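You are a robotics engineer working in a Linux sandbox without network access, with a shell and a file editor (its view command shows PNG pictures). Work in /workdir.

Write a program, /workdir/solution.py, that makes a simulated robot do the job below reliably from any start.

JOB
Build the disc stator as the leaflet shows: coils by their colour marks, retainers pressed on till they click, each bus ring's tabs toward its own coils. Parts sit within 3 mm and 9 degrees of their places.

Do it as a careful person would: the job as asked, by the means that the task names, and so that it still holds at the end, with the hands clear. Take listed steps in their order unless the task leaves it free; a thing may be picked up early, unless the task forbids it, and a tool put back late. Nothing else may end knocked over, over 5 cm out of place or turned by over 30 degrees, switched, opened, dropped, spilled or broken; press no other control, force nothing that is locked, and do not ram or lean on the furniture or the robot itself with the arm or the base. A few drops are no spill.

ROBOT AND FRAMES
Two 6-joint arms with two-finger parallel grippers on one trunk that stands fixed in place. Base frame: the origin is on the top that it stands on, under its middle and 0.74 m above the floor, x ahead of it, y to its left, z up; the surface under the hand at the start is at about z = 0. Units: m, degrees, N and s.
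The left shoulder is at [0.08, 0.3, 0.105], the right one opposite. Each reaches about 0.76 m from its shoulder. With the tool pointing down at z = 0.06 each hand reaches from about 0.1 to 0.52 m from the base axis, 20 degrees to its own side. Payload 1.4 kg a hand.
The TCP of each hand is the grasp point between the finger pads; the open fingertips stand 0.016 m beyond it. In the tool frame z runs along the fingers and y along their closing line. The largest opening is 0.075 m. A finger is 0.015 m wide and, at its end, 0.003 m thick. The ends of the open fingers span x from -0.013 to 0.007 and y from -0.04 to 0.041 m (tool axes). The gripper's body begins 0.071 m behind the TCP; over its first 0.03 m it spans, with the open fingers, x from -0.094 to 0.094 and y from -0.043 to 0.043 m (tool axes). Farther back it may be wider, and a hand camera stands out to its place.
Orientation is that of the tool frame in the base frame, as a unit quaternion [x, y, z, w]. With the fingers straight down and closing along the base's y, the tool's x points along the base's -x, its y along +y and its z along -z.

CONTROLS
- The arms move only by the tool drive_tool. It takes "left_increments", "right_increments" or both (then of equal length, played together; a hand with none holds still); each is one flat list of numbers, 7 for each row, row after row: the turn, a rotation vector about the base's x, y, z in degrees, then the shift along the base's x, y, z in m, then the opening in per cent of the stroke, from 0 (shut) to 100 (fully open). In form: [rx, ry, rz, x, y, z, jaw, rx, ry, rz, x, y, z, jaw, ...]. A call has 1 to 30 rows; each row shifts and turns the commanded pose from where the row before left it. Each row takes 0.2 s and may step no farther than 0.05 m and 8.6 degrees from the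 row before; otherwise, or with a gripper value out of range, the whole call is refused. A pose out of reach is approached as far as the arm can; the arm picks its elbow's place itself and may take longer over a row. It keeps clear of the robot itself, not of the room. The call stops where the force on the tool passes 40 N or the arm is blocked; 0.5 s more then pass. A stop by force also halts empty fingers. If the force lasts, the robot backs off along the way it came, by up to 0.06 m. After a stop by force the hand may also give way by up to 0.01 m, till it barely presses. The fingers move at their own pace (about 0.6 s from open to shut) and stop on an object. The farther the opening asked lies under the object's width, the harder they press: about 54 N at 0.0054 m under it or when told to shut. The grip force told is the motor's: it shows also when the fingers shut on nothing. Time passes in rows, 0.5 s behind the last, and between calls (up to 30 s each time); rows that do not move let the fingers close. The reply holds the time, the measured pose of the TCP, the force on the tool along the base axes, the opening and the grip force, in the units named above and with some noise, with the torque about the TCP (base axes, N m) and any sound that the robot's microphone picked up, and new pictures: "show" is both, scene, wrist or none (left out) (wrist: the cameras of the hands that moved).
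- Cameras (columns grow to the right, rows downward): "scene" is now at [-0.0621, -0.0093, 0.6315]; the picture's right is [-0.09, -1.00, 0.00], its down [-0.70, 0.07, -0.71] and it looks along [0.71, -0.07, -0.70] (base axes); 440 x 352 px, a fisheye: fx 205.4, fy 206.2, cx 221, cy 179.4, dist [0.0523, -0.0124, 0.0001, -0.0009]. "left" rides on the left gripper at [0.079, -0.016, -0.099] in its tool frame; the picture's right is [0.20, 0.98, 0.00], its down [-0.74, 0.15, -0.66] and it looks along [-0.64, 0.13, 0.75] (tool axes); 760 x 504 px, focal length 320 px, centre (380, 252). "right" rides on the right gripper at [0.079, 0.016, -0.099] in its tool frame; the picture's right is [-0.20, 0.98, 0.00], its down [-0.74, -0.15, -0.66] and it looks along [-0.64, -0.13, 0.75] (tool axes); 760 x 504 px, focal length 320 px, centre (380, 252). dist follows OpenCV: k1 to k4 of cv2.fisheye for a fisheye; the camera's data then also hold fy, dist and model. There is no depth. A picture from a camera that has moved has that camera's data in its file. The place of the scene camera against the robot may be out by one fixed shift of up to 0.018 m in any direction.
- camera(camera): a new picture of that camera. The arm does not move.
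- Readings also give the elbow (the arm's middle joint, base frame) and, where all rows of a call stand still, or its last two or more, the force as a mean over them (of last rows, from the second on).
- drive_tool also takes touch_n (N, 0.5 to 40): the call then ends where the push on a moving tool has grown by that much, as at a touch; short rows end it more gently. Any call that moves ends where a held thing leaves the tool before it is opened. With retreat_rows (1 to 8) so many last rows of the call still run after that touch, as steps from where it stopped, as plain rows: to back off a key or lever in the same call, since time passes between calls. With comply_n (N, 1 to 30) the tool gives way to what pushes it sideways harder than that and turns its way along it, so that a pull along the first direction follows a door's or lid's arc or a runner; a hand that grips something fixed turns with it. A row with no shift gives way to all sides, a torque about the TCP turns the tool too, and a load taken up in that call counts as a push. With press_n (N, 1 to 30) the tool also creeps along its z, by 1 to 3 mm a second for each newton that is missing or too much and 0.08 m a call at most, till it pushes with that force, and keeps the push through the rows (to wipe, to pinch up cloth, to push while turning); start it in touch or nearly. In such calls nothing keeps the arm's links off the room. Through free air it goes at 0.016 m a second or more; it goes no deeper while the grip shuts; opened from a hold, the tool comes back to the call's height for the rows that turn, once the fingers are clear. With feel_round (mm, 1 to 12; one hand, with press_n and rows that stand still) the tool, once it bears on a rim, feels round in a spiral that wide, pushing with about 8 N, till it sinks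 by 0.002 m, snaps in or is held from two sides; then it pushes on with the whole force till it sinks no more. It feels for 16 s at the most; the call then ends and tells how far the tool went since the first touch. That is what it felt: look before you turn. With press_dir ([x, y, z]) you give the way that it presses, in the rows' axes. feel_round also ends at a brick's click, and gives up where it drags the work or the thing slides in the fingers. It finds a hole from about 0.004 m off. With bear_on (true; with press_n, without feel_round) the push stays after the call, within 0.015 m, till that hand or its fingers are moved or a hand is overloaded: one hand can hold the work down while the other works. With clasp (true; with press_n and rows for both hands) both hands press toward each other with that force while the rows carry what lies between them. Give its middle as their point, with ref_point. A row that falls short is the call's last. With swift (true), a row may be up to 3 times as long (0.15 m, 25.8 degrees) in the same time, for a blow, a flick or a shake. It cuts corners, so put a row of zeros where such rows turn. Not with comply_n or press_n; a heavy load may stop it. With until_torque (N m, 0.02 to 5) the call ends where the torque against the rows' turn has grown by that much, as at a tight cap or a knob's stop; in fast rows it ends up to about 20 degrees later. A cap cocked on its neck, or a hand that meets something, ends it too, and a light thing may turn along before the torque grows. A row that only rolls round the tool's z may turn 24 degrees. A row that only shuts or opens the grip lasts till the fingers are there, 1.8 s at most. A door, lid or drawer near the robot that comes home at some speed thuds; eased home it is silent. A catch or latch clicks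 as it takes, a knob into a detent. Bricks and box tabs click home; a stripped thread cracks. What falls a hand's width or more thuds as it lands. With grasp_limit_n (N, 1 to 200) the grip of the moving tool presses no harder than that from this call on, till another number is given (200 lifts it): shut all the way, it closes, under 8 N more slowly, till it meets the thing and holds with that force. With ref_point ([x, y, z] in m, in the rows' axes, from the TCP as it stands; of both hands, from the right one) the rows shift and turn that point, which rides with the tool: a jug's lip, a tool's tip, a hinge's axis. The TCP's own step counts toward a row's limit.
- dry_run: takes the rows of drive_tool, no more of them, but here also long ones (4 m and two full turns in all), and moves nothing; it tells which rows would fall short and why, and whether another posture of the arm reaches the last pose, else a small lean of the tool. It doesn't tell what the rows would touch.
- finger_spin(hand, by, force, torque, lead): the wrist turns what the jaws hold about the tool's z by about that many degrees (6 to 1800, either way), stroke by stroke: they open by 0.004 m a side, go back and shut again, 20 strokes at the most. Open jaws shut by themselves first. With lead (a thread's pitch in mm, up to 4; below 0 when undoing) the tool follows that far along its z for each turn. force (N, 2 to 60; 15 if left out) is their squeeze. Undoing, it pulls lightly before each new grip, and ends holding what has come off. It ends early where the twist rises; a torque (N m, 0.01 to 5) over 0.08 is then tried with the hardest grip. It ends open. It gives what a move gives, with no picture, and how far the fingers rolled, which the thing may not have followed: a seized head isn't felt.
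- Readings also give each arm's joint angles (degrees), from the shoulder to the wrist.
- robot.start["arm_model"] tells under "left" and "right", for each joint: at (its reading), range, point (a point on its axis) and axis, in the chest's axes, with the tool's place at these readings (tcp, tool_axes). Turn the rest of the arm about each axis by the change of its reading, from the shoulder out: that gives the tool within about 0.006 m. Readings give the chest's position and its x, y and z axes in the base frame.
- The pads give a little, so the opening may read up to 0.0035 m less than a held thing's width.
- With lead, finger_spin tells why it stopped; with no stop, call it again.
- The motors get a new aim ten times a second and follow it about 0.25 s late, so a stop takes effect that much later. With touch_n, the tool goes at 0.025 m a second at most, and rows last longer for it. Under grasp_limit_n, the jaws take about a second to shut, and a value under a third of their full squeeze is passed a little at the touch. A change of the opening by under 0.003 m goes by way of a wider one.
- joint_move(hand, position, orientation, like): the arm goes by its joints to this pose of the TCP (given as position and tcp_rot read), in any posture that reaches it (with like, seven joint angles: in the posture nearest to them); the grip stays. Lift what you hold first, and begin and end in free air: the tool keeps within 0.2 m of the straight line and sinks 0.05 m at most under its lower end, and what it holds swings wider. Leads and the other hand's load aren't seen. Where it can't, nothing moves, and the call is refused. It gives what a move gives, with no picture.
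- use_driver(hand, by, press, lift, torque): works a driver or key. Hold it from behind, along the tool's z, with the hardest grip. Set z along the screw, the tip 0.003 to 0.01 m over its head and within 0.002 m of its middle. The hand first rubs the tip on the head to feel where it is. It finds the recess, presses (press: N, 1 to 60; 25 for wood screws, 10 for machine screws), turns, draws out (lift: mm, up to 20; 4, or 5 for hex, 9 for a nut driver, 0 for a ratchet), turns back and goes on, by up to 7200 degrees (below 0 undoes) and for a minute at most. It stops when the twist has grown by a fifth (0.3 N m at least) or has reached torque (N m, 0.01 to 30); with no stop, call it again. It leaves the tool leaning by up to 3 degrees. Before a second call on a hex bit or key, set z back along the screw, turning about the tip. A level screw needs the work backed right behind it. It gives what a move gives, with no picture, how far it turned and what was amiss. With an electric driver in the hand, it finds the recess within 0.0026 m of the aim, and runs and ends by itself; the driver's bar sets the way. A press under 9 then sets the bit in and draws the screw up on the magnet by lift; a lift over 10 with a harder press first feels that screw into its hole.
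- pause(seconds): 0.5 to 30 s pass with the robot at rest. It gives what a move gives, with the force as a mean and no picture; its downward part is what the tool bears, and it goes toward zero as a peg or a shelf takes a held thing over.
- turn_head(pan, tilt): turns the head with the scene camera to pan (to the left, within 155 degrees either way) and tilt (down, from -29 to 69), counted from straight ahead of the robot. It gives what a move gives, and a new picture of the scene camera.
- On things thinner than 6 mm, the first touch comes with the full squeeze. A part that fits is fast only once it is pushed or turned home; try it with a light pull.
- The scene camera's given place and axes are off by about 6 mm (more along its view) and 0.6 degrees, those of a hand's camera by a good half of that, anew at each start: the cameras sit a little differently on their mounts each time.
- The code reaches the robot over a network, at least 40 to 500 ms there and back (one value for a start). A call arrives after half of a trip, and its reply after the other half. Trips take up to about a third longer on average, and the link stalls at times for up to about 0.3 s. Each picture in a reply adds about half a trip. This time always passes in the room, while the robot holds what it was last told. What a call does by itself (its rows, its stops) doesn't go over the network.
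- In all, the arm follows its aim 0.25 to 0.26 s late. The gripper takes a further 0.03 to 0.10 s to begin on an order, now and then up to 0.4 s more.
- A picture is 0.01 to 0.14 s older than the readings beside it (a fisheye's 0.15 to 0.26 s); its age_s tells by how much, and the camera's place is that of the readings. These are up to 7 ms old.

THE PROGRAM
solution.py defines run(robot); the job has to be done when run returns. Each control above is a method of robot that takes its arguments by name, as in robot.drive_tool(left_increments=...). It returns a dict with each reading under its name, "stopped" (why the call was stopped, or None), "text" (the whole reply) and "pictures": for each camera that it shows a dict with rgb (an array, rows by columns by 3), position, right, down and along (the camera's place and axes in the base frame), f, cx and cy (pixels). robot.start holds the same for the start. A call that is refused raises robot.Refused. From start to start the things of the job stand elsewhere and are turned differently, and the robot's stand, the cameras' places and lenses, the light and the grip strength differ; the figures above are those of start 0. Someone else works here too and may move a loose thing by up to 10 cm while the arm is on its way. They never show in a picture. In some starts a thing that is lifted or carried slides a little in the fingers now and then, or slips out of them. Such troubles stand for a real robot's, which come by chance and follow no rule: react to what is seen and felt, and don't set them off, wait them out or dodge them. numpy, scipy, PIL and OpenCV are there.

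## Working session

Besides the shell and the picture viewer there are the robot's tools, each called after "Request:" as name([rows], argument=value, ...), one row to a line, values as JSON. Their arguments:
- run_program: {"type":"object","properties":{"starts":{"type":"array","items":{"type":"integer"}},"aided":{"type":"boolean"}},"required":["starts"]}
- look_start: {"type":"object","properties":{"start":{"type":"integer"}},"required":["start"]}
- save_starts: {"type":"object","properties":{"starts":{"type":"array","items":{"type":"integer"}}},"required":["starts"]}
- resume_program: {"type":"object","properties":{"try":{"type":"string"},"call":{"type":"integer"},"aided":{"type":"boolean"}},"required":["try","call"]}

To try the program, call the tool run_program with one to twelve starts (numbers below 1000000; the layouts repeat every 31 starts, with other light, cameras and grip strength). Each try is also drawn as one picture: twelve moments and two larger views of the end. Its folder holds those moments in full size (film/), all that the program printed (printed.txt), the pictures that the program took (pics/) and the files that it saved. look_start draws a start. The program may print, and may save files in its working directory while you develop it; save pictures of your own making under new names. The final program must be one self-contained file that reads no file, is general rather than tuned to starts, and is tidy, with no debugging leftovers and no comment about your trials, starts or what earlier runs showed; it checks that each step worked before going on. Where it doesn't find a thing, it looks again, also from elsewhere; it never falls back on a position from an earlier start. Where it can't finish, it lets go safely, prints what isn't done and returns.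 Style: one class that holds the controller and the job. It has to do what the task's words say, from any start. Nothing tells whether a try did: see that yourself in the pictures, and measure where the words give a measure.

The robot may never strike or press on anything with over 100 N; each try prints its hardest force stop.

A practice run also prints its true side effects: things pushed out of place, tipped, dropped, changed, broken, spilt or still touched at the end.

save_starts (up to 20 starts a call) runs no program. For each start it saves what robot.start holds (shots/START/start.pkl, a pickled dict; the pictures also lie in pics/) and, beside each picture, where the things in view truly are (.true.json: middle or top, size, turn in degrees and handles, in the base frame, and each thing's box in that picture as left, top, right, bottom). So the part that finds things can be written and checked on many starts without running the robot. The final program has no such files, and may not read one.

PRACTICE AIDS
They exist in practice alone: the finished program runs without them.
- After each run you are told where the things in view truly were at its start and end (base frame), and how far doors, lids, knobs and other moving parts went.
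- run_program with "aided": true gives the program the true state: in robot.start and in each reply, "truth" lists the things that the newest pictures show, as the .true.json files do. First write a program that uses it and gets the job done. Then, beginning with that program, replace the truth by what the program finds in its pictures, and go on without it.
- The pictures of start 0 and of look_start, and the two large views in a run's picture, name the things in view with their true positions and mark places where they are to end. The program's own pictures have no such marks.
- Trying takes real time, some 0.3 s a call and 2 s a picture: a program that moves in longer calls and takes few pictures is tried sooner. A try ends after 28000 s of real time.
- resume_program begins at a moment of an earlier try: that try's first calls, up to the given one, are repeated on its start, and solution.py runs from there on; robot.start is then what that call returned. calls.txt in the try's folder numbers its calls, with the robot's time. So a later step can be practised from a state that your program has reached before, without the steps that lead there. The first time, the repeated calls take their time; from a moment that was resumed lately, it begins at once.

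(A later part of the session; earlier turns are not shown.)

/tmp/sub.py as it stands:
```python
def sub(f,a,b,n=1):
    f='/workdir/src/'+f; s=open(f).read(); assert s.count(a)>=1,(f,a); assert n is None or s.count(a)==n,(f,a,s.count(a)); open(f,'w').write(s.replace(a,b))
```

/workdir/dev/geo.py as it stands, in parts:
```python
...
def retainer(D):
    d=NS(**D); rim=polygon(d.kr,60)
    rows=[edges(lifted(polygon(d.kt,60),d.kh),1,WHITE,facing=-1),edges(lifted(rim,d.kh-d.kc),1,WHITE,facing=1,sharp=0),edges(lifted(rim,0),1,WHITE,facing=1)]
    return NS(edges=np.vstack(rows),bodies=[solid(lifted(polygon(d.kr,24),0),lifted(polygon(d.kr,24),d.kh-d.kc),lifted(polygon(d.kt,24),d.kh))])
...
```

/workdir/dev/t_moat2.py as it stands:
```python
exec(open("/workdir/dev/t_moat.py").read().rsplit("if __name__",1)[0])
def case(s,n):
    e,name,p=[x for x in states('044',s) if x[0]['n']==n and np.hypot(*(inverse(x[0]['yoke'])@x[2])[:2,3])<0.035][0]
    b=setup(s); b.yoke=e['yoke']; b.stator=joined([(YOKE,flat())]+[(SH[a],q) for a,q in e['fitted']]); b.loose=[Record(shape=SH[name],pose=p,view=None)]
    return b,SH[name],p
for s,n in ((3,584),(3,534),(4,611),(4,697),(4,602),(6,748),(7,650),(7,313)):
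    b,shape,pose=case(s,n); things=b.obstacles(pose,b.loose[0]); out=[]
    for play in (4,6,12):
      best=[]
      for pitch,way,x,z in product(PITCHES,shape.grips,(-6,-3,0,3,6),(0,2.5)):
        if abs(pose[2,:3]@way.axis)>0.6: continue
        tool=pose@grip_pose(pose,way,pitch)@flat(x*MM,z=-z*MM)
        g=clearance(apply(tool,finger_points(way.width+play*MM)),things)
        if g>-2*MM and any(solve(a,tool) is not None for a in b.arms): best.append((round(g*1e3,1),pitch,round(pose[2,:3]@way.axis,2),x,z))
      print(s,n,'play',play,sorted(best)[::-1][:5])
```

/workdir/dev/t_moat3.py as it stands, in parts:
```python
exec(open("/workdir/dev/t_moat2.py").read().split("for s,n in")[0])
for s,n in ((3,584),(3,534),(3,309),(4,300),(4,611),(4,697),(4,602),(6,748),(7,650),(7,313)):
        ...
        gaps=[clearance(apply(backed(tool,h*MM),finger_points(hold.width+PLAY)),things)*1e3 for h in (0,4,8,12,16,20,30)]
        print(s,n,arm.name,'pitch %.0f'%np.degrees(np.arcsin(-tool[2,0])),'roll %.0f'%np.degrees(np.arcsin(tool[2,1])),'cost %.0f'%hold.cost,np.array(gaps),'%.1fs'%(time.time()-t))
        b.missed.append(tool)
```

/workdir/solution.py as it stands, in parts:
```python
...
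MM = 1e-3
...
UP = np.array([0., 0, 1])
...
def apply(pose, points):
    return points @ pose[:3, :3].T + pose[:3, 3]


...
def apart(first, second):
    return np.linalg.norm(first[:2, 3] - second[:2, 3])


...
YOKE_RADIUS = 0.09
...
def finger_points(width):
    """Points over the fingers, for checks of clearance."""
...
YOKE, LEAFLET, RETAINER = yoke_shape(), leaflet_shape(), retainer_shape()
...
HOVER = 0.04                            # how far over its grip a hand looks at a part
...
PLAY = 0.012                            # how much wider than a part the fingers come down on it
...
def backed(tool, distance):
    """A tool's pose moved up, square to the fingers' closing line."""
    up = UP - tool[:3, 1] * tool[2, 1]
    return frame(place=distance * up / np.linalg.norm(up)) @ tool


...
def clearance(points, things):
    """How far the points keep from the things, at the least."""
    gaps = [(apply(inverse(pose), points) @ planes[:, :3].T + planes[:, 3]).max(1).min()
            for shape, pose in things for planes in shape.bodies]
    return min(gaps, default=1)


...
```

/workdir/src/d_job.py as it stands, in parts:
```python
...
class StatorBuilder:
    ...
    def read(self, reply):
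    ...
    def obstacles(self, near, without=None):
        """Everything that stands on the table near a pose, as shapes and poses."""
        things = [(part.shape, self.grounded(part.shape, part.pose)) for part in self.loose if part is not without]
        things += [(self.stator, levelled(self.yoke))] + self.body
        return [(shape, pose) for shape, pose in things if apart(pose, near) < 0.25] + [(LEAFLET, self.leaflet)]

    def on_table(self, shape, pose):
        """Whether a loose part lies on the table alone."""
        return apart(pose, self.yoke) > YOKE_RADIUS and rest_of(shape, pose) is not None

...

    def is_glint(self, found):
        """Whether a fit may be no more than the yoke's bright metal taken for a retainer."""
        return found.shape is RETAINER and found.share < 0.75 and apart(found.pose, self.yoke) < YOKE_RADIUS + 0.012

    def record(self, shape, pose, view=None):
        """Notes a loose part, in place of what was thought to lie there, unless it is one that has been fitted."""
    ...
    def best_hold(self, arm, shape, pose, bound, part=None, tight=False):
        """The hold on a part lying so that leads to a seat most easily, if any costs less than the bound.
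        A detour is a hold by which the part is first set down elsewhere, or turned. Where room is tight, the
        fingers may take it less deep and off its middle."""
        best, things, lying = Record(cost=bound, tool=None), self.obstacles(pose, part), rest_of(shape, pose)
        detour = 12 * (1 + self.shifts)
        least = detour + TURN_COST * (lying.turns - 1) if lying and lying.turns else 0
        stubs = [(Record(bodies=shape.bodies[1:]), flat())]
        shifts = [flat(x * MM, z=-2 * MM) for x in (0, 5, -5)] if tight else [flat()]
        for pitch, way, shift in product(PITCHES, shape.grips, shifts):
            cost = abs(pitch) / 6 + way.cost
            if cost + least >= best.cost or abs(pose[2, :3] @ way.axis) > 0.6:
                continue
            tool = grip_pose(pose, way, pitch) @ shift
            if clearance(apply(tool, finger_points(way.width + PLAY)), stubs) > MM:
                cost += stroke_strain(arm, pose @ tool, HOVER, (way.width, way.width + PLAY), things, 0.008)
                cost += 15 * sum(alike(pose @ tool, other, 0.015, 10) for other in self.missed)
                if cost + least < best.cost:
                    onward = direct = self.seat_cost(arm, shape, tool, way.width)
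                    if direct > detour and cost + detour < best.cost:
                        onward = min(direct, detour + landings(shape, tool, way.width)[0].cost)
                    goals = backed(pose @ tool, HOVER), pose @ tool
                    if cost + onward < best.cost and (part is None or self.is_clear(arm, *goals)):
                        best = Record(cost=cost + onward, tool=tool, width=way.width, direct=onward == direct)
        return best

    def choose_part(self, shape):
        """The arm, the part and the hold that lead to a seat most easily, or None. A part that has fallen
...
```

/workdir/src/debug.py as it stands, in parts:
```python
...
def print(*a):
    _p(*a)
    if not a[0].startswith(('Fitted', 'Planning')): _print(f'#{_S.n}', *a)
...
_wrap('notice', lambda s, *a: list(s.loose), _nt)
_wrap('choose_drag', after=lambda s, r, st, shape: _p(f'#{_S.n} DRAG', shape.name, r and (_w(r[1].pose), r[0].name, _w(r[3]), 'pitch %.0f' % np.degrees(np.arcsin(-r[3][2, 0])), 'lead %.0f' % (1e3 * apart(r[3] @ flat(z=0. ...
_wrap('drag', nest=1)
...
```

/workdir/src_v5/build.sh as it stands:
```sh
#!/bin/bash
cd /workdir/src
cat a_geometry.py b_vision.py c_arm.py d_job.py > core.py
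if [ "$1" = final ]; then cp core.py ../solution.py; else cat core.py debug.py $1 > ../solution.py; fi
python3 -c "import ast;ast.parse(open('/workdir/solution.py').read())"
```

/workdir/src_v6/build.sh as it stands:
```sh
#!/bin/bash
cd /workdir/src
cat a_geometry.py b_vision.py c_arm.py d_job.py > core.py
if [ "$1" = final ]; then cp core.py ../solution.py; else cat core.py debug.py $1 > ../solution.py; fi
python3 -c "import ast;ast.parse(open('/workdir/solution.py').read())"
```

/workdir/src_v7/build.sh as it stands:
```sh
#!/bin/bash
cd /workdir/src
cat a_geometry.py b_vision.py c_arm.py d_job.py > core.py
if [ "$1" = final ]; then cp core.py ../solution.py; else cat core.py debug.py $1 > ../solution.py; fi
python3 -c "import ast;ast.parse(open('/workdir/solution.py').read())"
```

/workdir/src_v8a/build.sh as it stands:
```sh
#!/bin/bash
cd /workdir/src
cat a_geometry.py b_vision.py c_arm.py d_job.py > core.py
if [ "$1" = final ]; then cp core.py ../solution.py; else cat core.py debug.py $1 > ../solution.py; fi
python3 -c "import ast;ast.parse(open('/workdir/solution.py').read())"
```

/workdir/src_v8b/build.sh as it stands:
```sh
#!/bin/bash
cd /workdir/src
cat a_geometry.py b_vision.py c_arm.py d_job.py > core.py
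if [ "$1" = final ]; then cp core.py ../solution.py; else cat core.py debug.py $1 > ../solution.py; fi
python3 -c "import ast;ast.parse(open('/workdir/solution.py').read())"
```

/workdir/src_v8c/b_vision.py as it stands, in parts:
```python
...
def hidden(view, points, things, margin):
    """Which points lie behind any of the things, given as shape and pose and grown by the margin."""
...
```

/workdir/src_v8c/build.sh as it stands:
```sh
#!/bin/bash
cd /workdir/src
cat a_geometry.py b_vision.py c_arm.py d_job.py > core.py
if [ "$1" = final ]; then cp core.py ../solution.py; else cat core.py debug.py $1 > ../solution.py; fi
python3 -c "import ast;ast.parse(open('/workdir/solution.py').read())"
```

View /workdir/view/a.png

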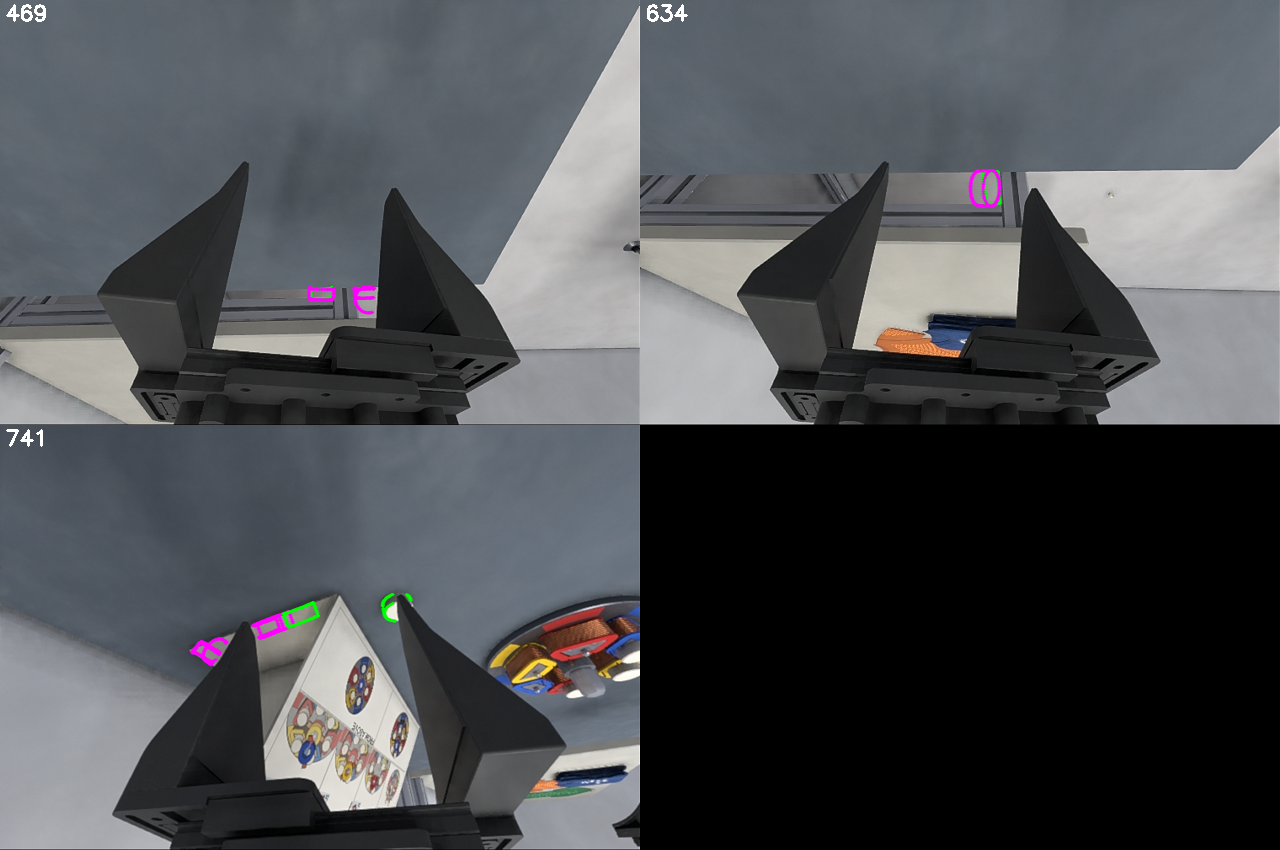

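```bash
cd /workdir; sed -n 323,342p runs/046_start15/dbg.txt | cut -c1-200; python3 dev/show.py 046_start15 110 513 513p 531 535 535p 561 | cut -c1-300
```

```text
#511 t=779.2 choose left retainer [334.5  60.4  39.7  -0.  148.1] pitch 23 w 0.028 cost 80.7 cpu 2.0
    #513 notice cpu 0.9 -retainer[334.5  60.4  39.7  -0.  148.1]
Planning afresh for a retainer: it is no longer as it lay.
#513 look [334.5  60.4  39.7  -0.  148.1] 0 retainer
survey
  #518 look [ 145.7 -395.8   12.     0.     0. ] 0 None
leaflet [555.1 184.7   0.    4.4   0. ] 
    blue bus ring[ 148.4 -216.3    4.1  112.3    0.9] 
    red bus ring[ 404.9 -239.6    1.5   58.     1.5] 
    retainer[ 143.3  -20.4    6.4 -136.6    1. ] 
    yellow bus ring[ 337.1 -357.4   -0.7   -5.9    1.9]
#521 look [319.1  79.9   0.2  89.2   0.2] 0 retainer
  #525 notice cpu 2.2
#525 look [334.5  60.4  39.7  -0.  148.1] 0 retainer
  #528 notice cpu 2.3
#528 look [319.1  79.9   0.2  89.2   0.2] 80 retainer
  #531 notice cpu 1.3 +retainer[332.5  58.2  39.7   3.8 161.6]
#533 t=815.0 choose left retainer [332.5  58.2  39.7   3.8 161.6] pitch 43 w 0.028 cost 82.0 cpu 0.7
Planning afresh for a retainer: it is no longer as it lay.
#535 look [332.5  58.2  39.7   3.8 161.6] 0 retainer
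513 [('yoke', 0.95, 53), ('retainer', 0.53, 24), ('retainer', 0.58, 48)]
513p [('yoke', 0.95, 53), ('retainer', 0.53, 24), ('retainer', 0.58, 48)]
531 [('yoke', 1.0, 114), ('retainer', 0.97, 87)]
535 []
535p []
561 []
```

View /workdir/view/a.png

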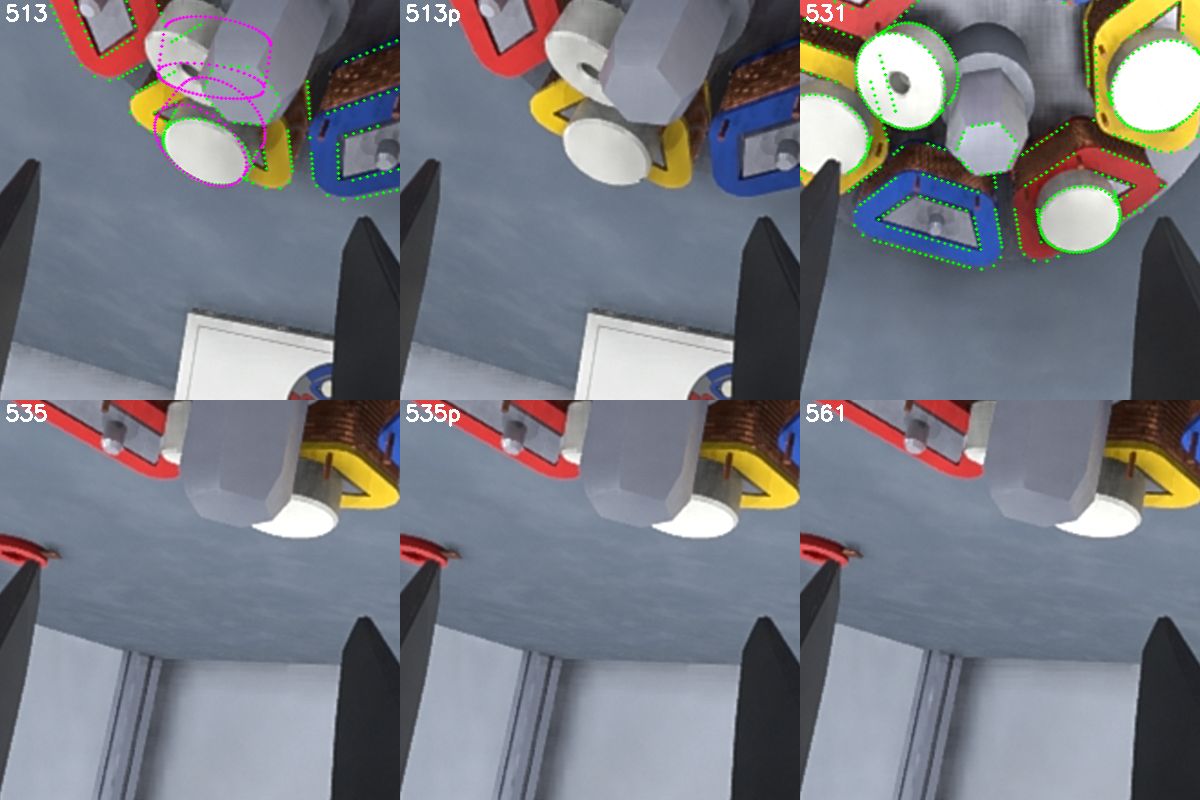

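```bash
cd /workdir/src; sed -n '/^def hidden/,/^def visible/p' b_vision.py; python3 - <<'EOF'
exec(open('/tmp/sub.py').read())
f='d_job.py'
sub(f,'''    def is_glint(self, found):
        """Whether a fit may be no more than the yoke's bright metal taken for a retainer."""
        return found.shape is RETAINER and found.share < 0.75 and apart(found.pose, self.yoke) < YOKE_RADIUS + 0.012
''','''    def is_glint(self, found):
        """Whether a fit may be no more than something bright taken for a retainer that is off the table's top."""
        lying = self.on_table(found.shape, found.pose) and found.pose[2, 3] < 0.022
        return found.shape is RETAINER and found.share < 0.75 and not lying
''')
sub(f,'''            if clearance(apply(tool, finger_points(way.width + PLAY)), stubs) > MM:
''','''            camera = Record(pose=backed(pose @ tool, HOVER / 2) @ arm.eye)
            if (clearance(apply(tool, finger_points(way.width + PLAY)), stubs) > MM
                    and not hidden(camera, pose[None, :3, 3] + UP * shape.half, [(YOKE, self.yoke)], 0)):
''')
EOF
./build.sh; cp ../dev/final_v7.py ../solution.py; cd /workdir; cat > dev/t_moat4.py <<'EOF'
exec(open("/workdir/dev/t_moat2.py").read().split("for s,n in")[0].replace("'044'","RUN"))
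for RUN,s,n in (('046',15,531),('046',15,557),('044',6,748)):
    b,shape,pose=case(s,n); b.missed=[]
    for k in range(4):
        b.seat_costs={}; t=time.time(); r=b.choose_part(shape)
        if r is None: print(s,n,None); break
        arm,part,hold=r; tool=pose@hold.tool; things=b.obstacles(pose,part)
        gaps=[clearance(apply(backed(tool,h*MM),finger_points(hold.width+PLAY)),things)*1e3 for h in (0,4,8,12,16,20,30)]
        print(s,n,arm.name,'pitch %.0f'%np.degrees(np.arcsin(-tool[2,0])),'roll %.0f'%np.degrees(np.arcsin(tool[2,1])),'cost %.0f'%hold.cost,np.array(gaps),'%.1fs'%(time.time()-t))
        b.missed.append(tool)
EOF
python3 dev/t_moat4.py
```

```text
def hidden(view, points, things, margin):
    """Which points lie behind any of the things, given as shape and pose and grown by the margin."""
    covered = np.zeros(len(points), bool)
    for shape, pose in things:
        local, eye = apply(inverse(pose), points), apply(inverse(pose), view.pose[:3, 3])
        for planes in shape.bodies:
            here, there = (place @ planes[:, :3].T + planes[:, 3] - margin for place in (local, eye))
            near = np.flatnonzero(~covered & ~((here > 0) & (there > 0)).any(1))
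            here = here[near]
            share = here / np.where(np.abs(here - there) < 1e-9, 1e-9, here - there)
            covered[near] = np.where(here > 0, share, 0).max(1) < np.where(there > 0, share, 1).min(1)
    return covered


def facing(view, shape, pose):
    """The edge samples that lie on the side of their shape where they show."""
    rays = apply(inverse(pose), view.pose[:3, 3]) - shape.edges[:, :3]
    return shape.edges[((shape.edges[:, 9:15].reshape(-1, 2, 3) * rays[:, None]).sum(2) >= 0).all(1)]


def visible(view, shape, pose, others):
15 531 None
15 557 None
6 748 None
```

```bash
cd /workdir/src; python3 - <<'EOF'
exec(open('/tmp/sub.py').read())
f='d_job.py'
sub(f,'''            camera = Record(pose=backed(pose @ tool, HOVER / 2) @ arm.eye)
            if (clearance(apply(tool, finger_points(way.width + PLAY)), stubs) > MM
                    and not hidden(camera, pose[None, :3, 3] + UP * shape.half, [(YOKE, self.yoke)], 0)):
''','''            if clearance(apply(tool, finger_points(way.width + PLAY)), stubs) > MM:
''')
sub(f,"for a retainer that is off the table's top.","for a retainer that isn't lying on the table.")
EOF
./build.sh exp_i.py; awk 'length>120' core.py; cp -r /workdir/src /workdir/src_v8d
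```

```text
(no output)
```

Request:
run_program(starts=[1,5,9,18,20,23], aided=true)

```text
start 1: the program ran to its end; ended at 1472 s after 909 calls; force stops 0; side effects: none; picture: runs/047_start1/film.png
truly, at the start (base frame, m): red coil middle [0.224, 0.243, 0.016], turned 8.0 degrees; yellow coil middle [0.302, 0.325, 0.016], turned 178.0 degrees; blue coil middle [0.373, 0.343, 0.016], turned 87.0 degrees; blue coil middle [0.403, 0.248, 0.016], turned -39.0 degrees; red coil middle [0.558, 0.39, 0.016], turned -25.0 degrees; yellow coil middle [0.414, 0.439, 0.016], turned -110.0 degrees; red bus ring middle [0.429, -0.221, 0.004], turned 72.0 degrees; yellow bus ring middle [0.295, -0.336, 0.004], turned 30.0 degrees; blue bus ring middle [0.221, -0.226, 0.004], turned -7.0 degrees; coil retainer middle [0.196, -0.064, 0.006], turned -165.0 degrees; coil retainer middle [0.255, -0.094, 0.006], turned -76.0 degrees; coil retainer middle [0.366, -0.053, 0.006], turned 152.0 degrees; coil retainer middle [0.437, -0.066, 0.006], turned 166.0 degrees; coil retainer middle [0.33, -0.124, 0.006], turned 126.0 degrees; coil retainer middle [0.487, -0.064, 0.006], turned -92.0 degrees; stator yoke middle [0.32, 0.08, 0.034], turned -90.0 degrees
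truly, at the end (base frame, m): red coil middle [0.32, 0.131, 0.026], turned 90.0 degrees; yellow coil middle [0.276, 0.106, 0.026], turned 150.0 degrees; blue coil middle [0.276, 0.054, 0.026], turned -150.0 degrees; blue coil middle [0.364, 0.105, 0.026], turned 30.0 degrees; red coil middle [0.32, 0.029, 0.026], turned -90.0 degrees; yellow coil middle [0.364, 0.055, 0.026], turned -30.0 degrees; blue bus ring middle [0.32, 0.08, 0.057], turned 30.0 degrees; coil retainer middle [0.32, 0.131, 0.04], turned -170.0 degrees; coil retainer middle [0.364, 0.105, 0.04], turned -126.0 degrees; coil retainer middle [0.276, 0.105, 0.04], turned 60.0 degrees; coil retainer middle [0.276, 0.054, 0.04], turned -112.0 degrees; coil retainer middle [0.32, 0.029, 0.04], turned 16.0 degrees; coil retainer middle [0.364, 0.054, 0.04], turned -139.0 degrees; stator yoke middle [0.32, 0.08, 0.034], turned -90.0 degrees
#909 The stator is built.
#909 cpu 108 real 1314

start 5: the program ran to its end; ended at 1000 s after 739 calls; force stops 0; side effects: none; picture: runs/047_start5/film.png
truly, at the start (base frame, m): red coil middle [0.287, 0.267, 0.016], turned 101.0 degrees; yellow coil middle [0.165, 0.292, 0.016], turned -55.0 degrees; blue coil middle [0.4, 0.26, 0.016], turned 68.0 degrees; red coil middle [0.483, 0.348, 0.016], turned -85.0 degrees; yellow coil middle [0.42, 0.479, 0.016], turned 3.0 degrees; red bus ring middle [0.418, -0.234, 0.004], turned -8.0 degrees; yellow bus ring middle [0.374, -0.352, 0.004], turned 46.0 degrees; blue bus ring middle [0.197, -0.261, 0.004], turned -12.0 degrees; coil retainer middle [0.222, -0.133, 0.006], turned -179.0 degrees; coil retainer middle [0.164, -0.069, 0.006], turned -150.0 degrees; coil retainer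 middle [0.372, -0.077, 0.006], turned -155.0 degrees; coil retainer middle [0.327, -0.225, 0.006], turned -116.0 degrees; coil retainer middle [0.446, 0.044, 0.006], turned -85.0 degrees; coil retainer middle [0.502, -0.108, 0.006], turned -122.0 degrees; stator yoke middle [0.32, 0.08, 0.034], turned -90.0 degrees; leaflet middle [0.642, 0.182, 0.133], turned -94.0 degrees
truly, at the end (base frame, m): red coil middle [0.32, 0.132, 0.026], turned 90.0 degrees; yellow coil middle [0.364, 0.054, 0.026], turned -30.0 degrees; blue coil middle [0.277, 0.054, 0.026], turned -150.0 degrees; blue coil middle [0.365, 0.106, 0.026], turned 30.0 degrees; red coil middle [0.321, 0.03, 0.026], turned -90.0 degrees; yellow coil middle [0.276, 0.105, 0.026], turned 150.0 degrees; red bus ring middle [0.32, 0.08, 0.041], turned -90.0 degrees; yellow bus ring middle [0.32, 0.08, 0.049], turned -30.0 degrees; blue bus ring middle [0.32, 0.08, 0.057], turned 30.0 degrees; coil retainer middle [0.276, 0.055, 0.04], turned 174.0 degrees; coil retainer middle [0.32, 0.131, 0.04], turned -48.0 degrees; coil retainer middle [0.364, 0.055, 0.04], turned 116.0 degrees; coil retainer middle [0.32, 0.029, 0.04], turned -114.0 degrees; coil retainer middle [0.276, 0.106, 0.04], turned 169.0 degrees; coil retainer middle [0.364, 0.106, 0.04], turned -80.0 degrees; stator yoke middle [0.32, 0.08, 0.034], turned -90.0 degrees
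#739 The stator is built.
#739 cpu 73 real 1037

start 9: the program ran to its end; ended at 1117 s after 696 calls; force stops 0; side effects: none; picture: runs/047_start9/film.png
truly, at the start (base frame, m): red coil middle [0.286, 0.25, 0.016], turned 31.0 degrees; yellow coil middle [0.185, 0.368, 0.016], turned -7.0 degrees; blue coil middle [0.317, 0.385, 0.016], turned 39.0 degrees; blue coil middle [0.418, 0.262, 0.016], turned 161.0 degrees; red coil middle [0.396, 0.349, 0.016], turned 45.0 degrees; yellow coil middle [0.388, 0.427, 0.016], turned -11.0 degrees; red bus ring middle [0.477, -0.233, 0.004], turned 154.0 degrees; yellow bus ring middle [0.175, -0.307, 0.004], turned -136.0 degrees; blue bus ring middle [0.278, -0.228, 0.004], turned -170.0 degrees; coil retainer middle [0.229, -0.053, 0.006], turned 141.0 degrees; coil retainer middle [0.117, -0.076, 0.006], turned -40.0 degrees; coil retainer middle [0.382, -0.099, 0.006], turned -178.0 degrees; coil retainer middle [0.324, -0.133, 0.006], turned 175.0 degrees; coil retainer middle [0.432, -0.069, 0.006], turned 81.0 degrees; coil retainer middle [0.428, -0.125, 0.006], turned -179.0 degrees; stator yoke middle [0.32, 0.08, 0.034], turned -90.0 degrees
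truly, at the end (base frame, m): red coil middle [0.32, 0.029, 0.026], turned -90.0 degrees; yellow coil middle [0.276, 0.106, 0.026], turned 150.0 degrees; blue coil middle [0.365, 0.106, 0.026], turned 30.0 degrees; blue coil middle [0.275, 0.054, 0.026], turned -150.0 degrees; red coil middle [0.321, 0.131, 0.026], turned 90.0 degrees; yellow coil middle [0.365, 0.055, 0.026], turned -30.0 degrees; red bus ring middle [0.32, 0.08, 0.041], turned -90.0 degrees; yellow bus ring middle [0.32, 0.08, 0.049], turned 150.0 degrees; blue bus ring middle [0.32, 0.08, 0.057], turned -149.0 degrees; coil retainer middle [0.276, 0.106, 0.04], turned 168.0 degrees; coil retainer middle [0.364, 0.106, 0.04], turned 44.0 degrees; coil retainer middle [0.364, 0.055, 0.04], turned 125.0 degrees; coil retainer middle [0.276, 0.055, 0.04], turned -94.0 degrees; coil retainer middle [0.32, 0.131, 0.04], turned -142.0 degrees; coil retainer middle [0.32, 0.029, 0.04], turned -134.0 degrees; stator yoke middle [0.32, 0.08, 0.034], turned -90.0 degrees
#696 The stator is built.
#696 cpu 67 real 1050

start 18: the program ran to its end; ended at 859 s after 661 calls; force stops 0; side effects: none; picture: runs/047_start18/film.png
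truly, at the start (base frame, m): red coil middle [0.287, 0.238, 0.016], turned -156.0 degrees; yellow coil middle [0.315, 0.327, 0.016], turned -66.0 degrees; blue coil middle [0.444, 0.187, 0.016], turned 30.0 degrees; red coil middle [0.474, 0.345, 0.016], turned 136.0 degrees; yellow coil middle [0.301, 0.475, 0.016], turned 31.0 degrees; red bus ring middle [0.41, -0.247, 0.004], turned 21.0 degrees; yellow bus ring middle [0.375, -0.39, 0.004], turned -9.0 degrees; blue bus ring middle [0.251, -0.246, 0.004], turned 37.0 degrees; coil retainer middle [0.171, -0.046, 0.006], turned 30.0 degrees; coil retainer middle [0.157, -0.117, 0.006], turned 156.0 degrees; coil retainer middle [0.356, -0.073, 0.006], turned 126.0 degrees; coil retainer middle [0.287, -0.072, 0.006], turned -171.0 degrees; coil retainer middle [0.451, -0.044, 0.006], turned 45.0 degrees; coil retainer middle [0.411, -0.129, 0.006], turned -39.0 degrees; stator yoke middle [0.27, 0.08, 0.034], turned -90.0 degrees; leaflet middle [0.6, 0.083, 0.133], turned -92.0 degrees
truly, at the end (base frame, m): red coil middle [0.271, 0.029, 0.026], turned -90.0 degrees; yellow coil middle [0.314, 0.054, 0.026], turned -30.0 degrees; blue coil middle [0.226, 0.055, 0.026], turned -150.0 degrees; blue coil middle [0.315, 0.105, 0.026], turned 30.0 degrees; red coil middle [0.271, 0.131, 0.026], turned 90.0 degrees; yellow coil middle [0.226, 0.106, 0.026], turned 150.0 degrees; red bus ring middle [0.27, 0.08, 0.041], turned -90.0 degrees; blue bus ring middle [0.27, 0.08, 0.057], turned 30.0 degrees; coil retainer middle [0.226, 0.105, 0.04], turned -90.0 degrees; coil retainer middle [0.314, 0.105, 0.04], turned -20.0 degrees; coil retainer middle [0.27, 0.029, 0.04], turned 116.0 degrees; coil retainer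 middle [0.226, 0.054, 0.04], turned 123.0 degrees; coil retainer middle [0.27, 0.131, 0.04], turned 31.0 degrees; coil retainer middle [0.314, 0.054, 0.04], turned -26.0 degrees; stator yoke middle [0.27, 0.08, 0.034], turned -90.0 degrees
#661 The stator is built.
#661 cpu 53 real 892

start 20: the program ran to its end; ended at 1722 s after 1173 calls; force stops 0; side effects: none; picture: runs/047_start20/film.png
truly, at the start (base frame, m): red coil middle [0.294, 0.319, 0.016], turned -110.0 degrees; blue coil middle [0.287, 0.585, 0.016], turned 83.0 degrees; blue coil middle [0.471, 0.311, 0.016], turned 166.0 degrees; red coil middle [0.391, 0.38, 0.016], turned -24.0 degrees; yellow coil middle [0.437, 0.461, 0.016], turned 87.0 degrees; red bus ring middle [0.495, -0.166, 0.004], turned -72.0 degrees; yellow bus ring middle [0.323, -0.307, 0.004], turned 167.0 degrees; blue bus ring middle [0.194, -0.22, 0.004], turned 6.0 degrees; coil retainer middle [0.163, -0.028, 0.006], turned -109.0 degrees; coil retainer middle [0.17, 0.057, 0.006], turned -112.0 degrees; coil retainer middle [0.319, 0.005, 0.006], turned -170.0 degrees; coil retainer middle [0.256, -0.029, 0.006], turned -157.0 degrees; coil retainer middle [0.38, -0.039, 0.006], turned 173.0 degrees; coil retainer middle [0.341, -0.131, 0.006], turned -88.0 degrees; stator yoke middle [0.32, 0.18, 0.034], turned -90.0 degrees; leaflet middle [0.64, 0.259, 0.133], turned -84.0 degrees
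truly, at the end (base frame, m): red coil middle [0.32, 0.129, 0.026], turned -90.0 degrees; yellow coil middle [0.276, 0.206, 0.026], turned 150.0 degrees; blue coil middle [0.276, 0.154, 0.026], turned -150.0 degrees; blue coil middle [0.365, 0.205, 0.026], turned 30.0 degrees; red coil middle [0.32, 0.231, 0.026], turned 90.0 degrees; yellow coil middle [0.364, 0.154, 0.026], turned -30.0 degrees; red bus ring middle [0.32, 0.18, 0.041], turned -90.0 degrees; yellow bus ring middle [0.32, 0.18, 0.049], turned 150.0 degrees; blue bus ring middle [0.32, 0.18, 0.057], turned -150.0 degrees; coil retainer middle [0.276, 0.206, 0.04], turned -88.0 degrees; coil retainer middle [0.32, 0.231, 0.04], turned 67.0 degrees; coil retainer middle [0.32, 0.129, 0.04], turned -173.0 degrees; coil retainer middle [0.276, 0.155, 0.04], turned -53.0 degrees; coil retainer middle [0.364, 0.155, 0.04], turned -64.0 degrees; coil retainer middle [0.364, 0.206, 0.04], turned 7.0 degrees; stator yoke middle [0.32, 0.18, 0.034], turned -90.0 degrees
#1173 The stator is built.
#1173 cpu 197 real 1580

start 23: the program ran to its end; ended at 896 s after 692 calls; force stops 0; side effects: none; picture: runs/047_start23/film.png
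truly, at the start (base frame, m): red coil middle [0.258, 0.32, 0.016], turned 166.0 degrees; yellow coil middle [0.295, 0.453, 0.016], turned 130.0 degrees; blue coil middle [0.298, 0.615, 0.016], turned 47.0 degrees; blue coil middle [0.349, 0.357, 0.016], turned -145.0 degrees; red coil middle [0.438, 0.431, 0.016], turned 38.0 degrees; yellow coil middle [0.477, 0.525, 0.016], turned -44.0 degrees; red bus ring middle [0.405, -0.131, 0.004], turned -28.0 degrees; yellow bus ring middle [0.33, -0.262, 0.004], turned 37.0 degrees; blue bus ring middle [0.132, -0.093, 0.004], turned -155.0 degrees; coil retainer middle [0.157, 0.048, 0.006], turned 75.0 degrees; coil retainer middle [0.205, -0.031, 0.006], turned -155.0 degrees; coil retainer middle [0.278, 0.007, 0.006], turned -45.0 degrees; coil retainer middle [0.26, -0.084, 0.006], turned -172.0 degrees; coil retainer middle [0.347, 0.043, 0.006], turned -4.0 degrees; coil retainer middle [0.429, -0.05, 0.006], turned 92.0 degrees; stator yoke middle [0.27, 0.18, 0.034], turned -90.0 degrees
truly, at the end (base frame, m): red coil middle [0.27, 0.231, 0.026], turned 90.0 degrees; yellow coil middle [0.227, 0.206, 0.026], turned 150.0 degrees; blue coil middle [0.314, 0.205, 0.026], turned 30.0 degrees; blue coil middle [0.227, 0.154, 0.026], turned -150.0 degrees; red coil middle [0.271, 0.129, 0.026], turned -90.0 degrees; yellow coil middle [0.314, 0.155, 0.026], turned -30.0 degrees; red bus ring middle [0.27, 0.18, 0.041], turned 90.0 degrees; yellow bus ring middle [0.27, 0.18, 0.049], turned -30.0 degrees; blue bus ring middle [0.27, 0.18, 0.057], turned -150.0 degrees; coil retainer middle [0.27, 0.231, 0.04], turned -103.0 degrees; coil retainer middle [0.314, 0.154, 0.04], turned 78.0 degrees; coil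 retainer middle [0.314, 0.205, 0.04], turned -8.0 degrees; coil retainer middle [0.226, 0.154, 0.04], turned 175.0 degrees; coil retainer middle [0.226, 0.205, 0.04], turned 55.0 degrees; coil retainer middle [0.27, 0.129, 0.04], turned 94.0 degrees; stator yoke middle [0.27, 0.18, 0.034], turned -90.0 degrees
#692 The stator is built.
#692 cpu 67 real 955
```

```bash
cd /workdir; for s in 1 5 9 18 20 23; do echo "== $s: pushes $(grep -c '^PUSH' runs/047_start$s/dbg.txt) (coils $(grep -c '^PUSH.*coil' runs/047_start$s/dbg.txt)), own drags: $(grep 'DRAG' runs/047_start$s/dbg.txt | grep -v None | awk '{print $3,$4}' | sort | uniq -c | tr '\n' ';')  $(grep afresh runs/047_start$s/dbg.txt | sed 's/.*: //' | sort | uniq -c | tr -s ' ' | tr '\n' ';')"; done; cd src; ./build.sh final; cp ../solution.py ../dev/final_v8.py; cd ..; python3 -m pyflakes solution.py 2>&1 | head; grep -n -i "truth\|open(\|pickle\|start [0-9]\|trial\|debug\|fixture" solution.py; wc -l solution.py; awk 'length>120' solution.py; grep -n "^class \|^def run" solution.py
```

```text
== 1: pushes 4 (coils 2), own drags:       1 retainer ('[;   1 it is no longer as it lay.; 6 it slipped out of the fingers.; 1 no hand gets at it where it lies.; 1 the arm was held up on its way.;
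== 5: pushes 4 (coils 1), own drags:       1 red bus;   1 it is no longer as it lay.; 1 it slipped out of the fingers.; 1 the fingers do not get around it.;
== 9: pushes 4 (coils 2), own drags:   
== 18: pushes 4 (coils 3), own drags:    1 it is no longer as it lay.; 1 the arm was held up on its way.; 1 the hand cannot bring it onto that seat as it is held.;
== 20: pushes 4 (coils 2), own drags:       1 blue coil;      6 retainer ('[;   12 no hand gets at it where it lies.;
== 23: pushes 4 (coils 1), own drags:   
python3.13: No module named pyflakes
1622 solution.py
834:class StatorBuilder:
1621:def run(robot):
```

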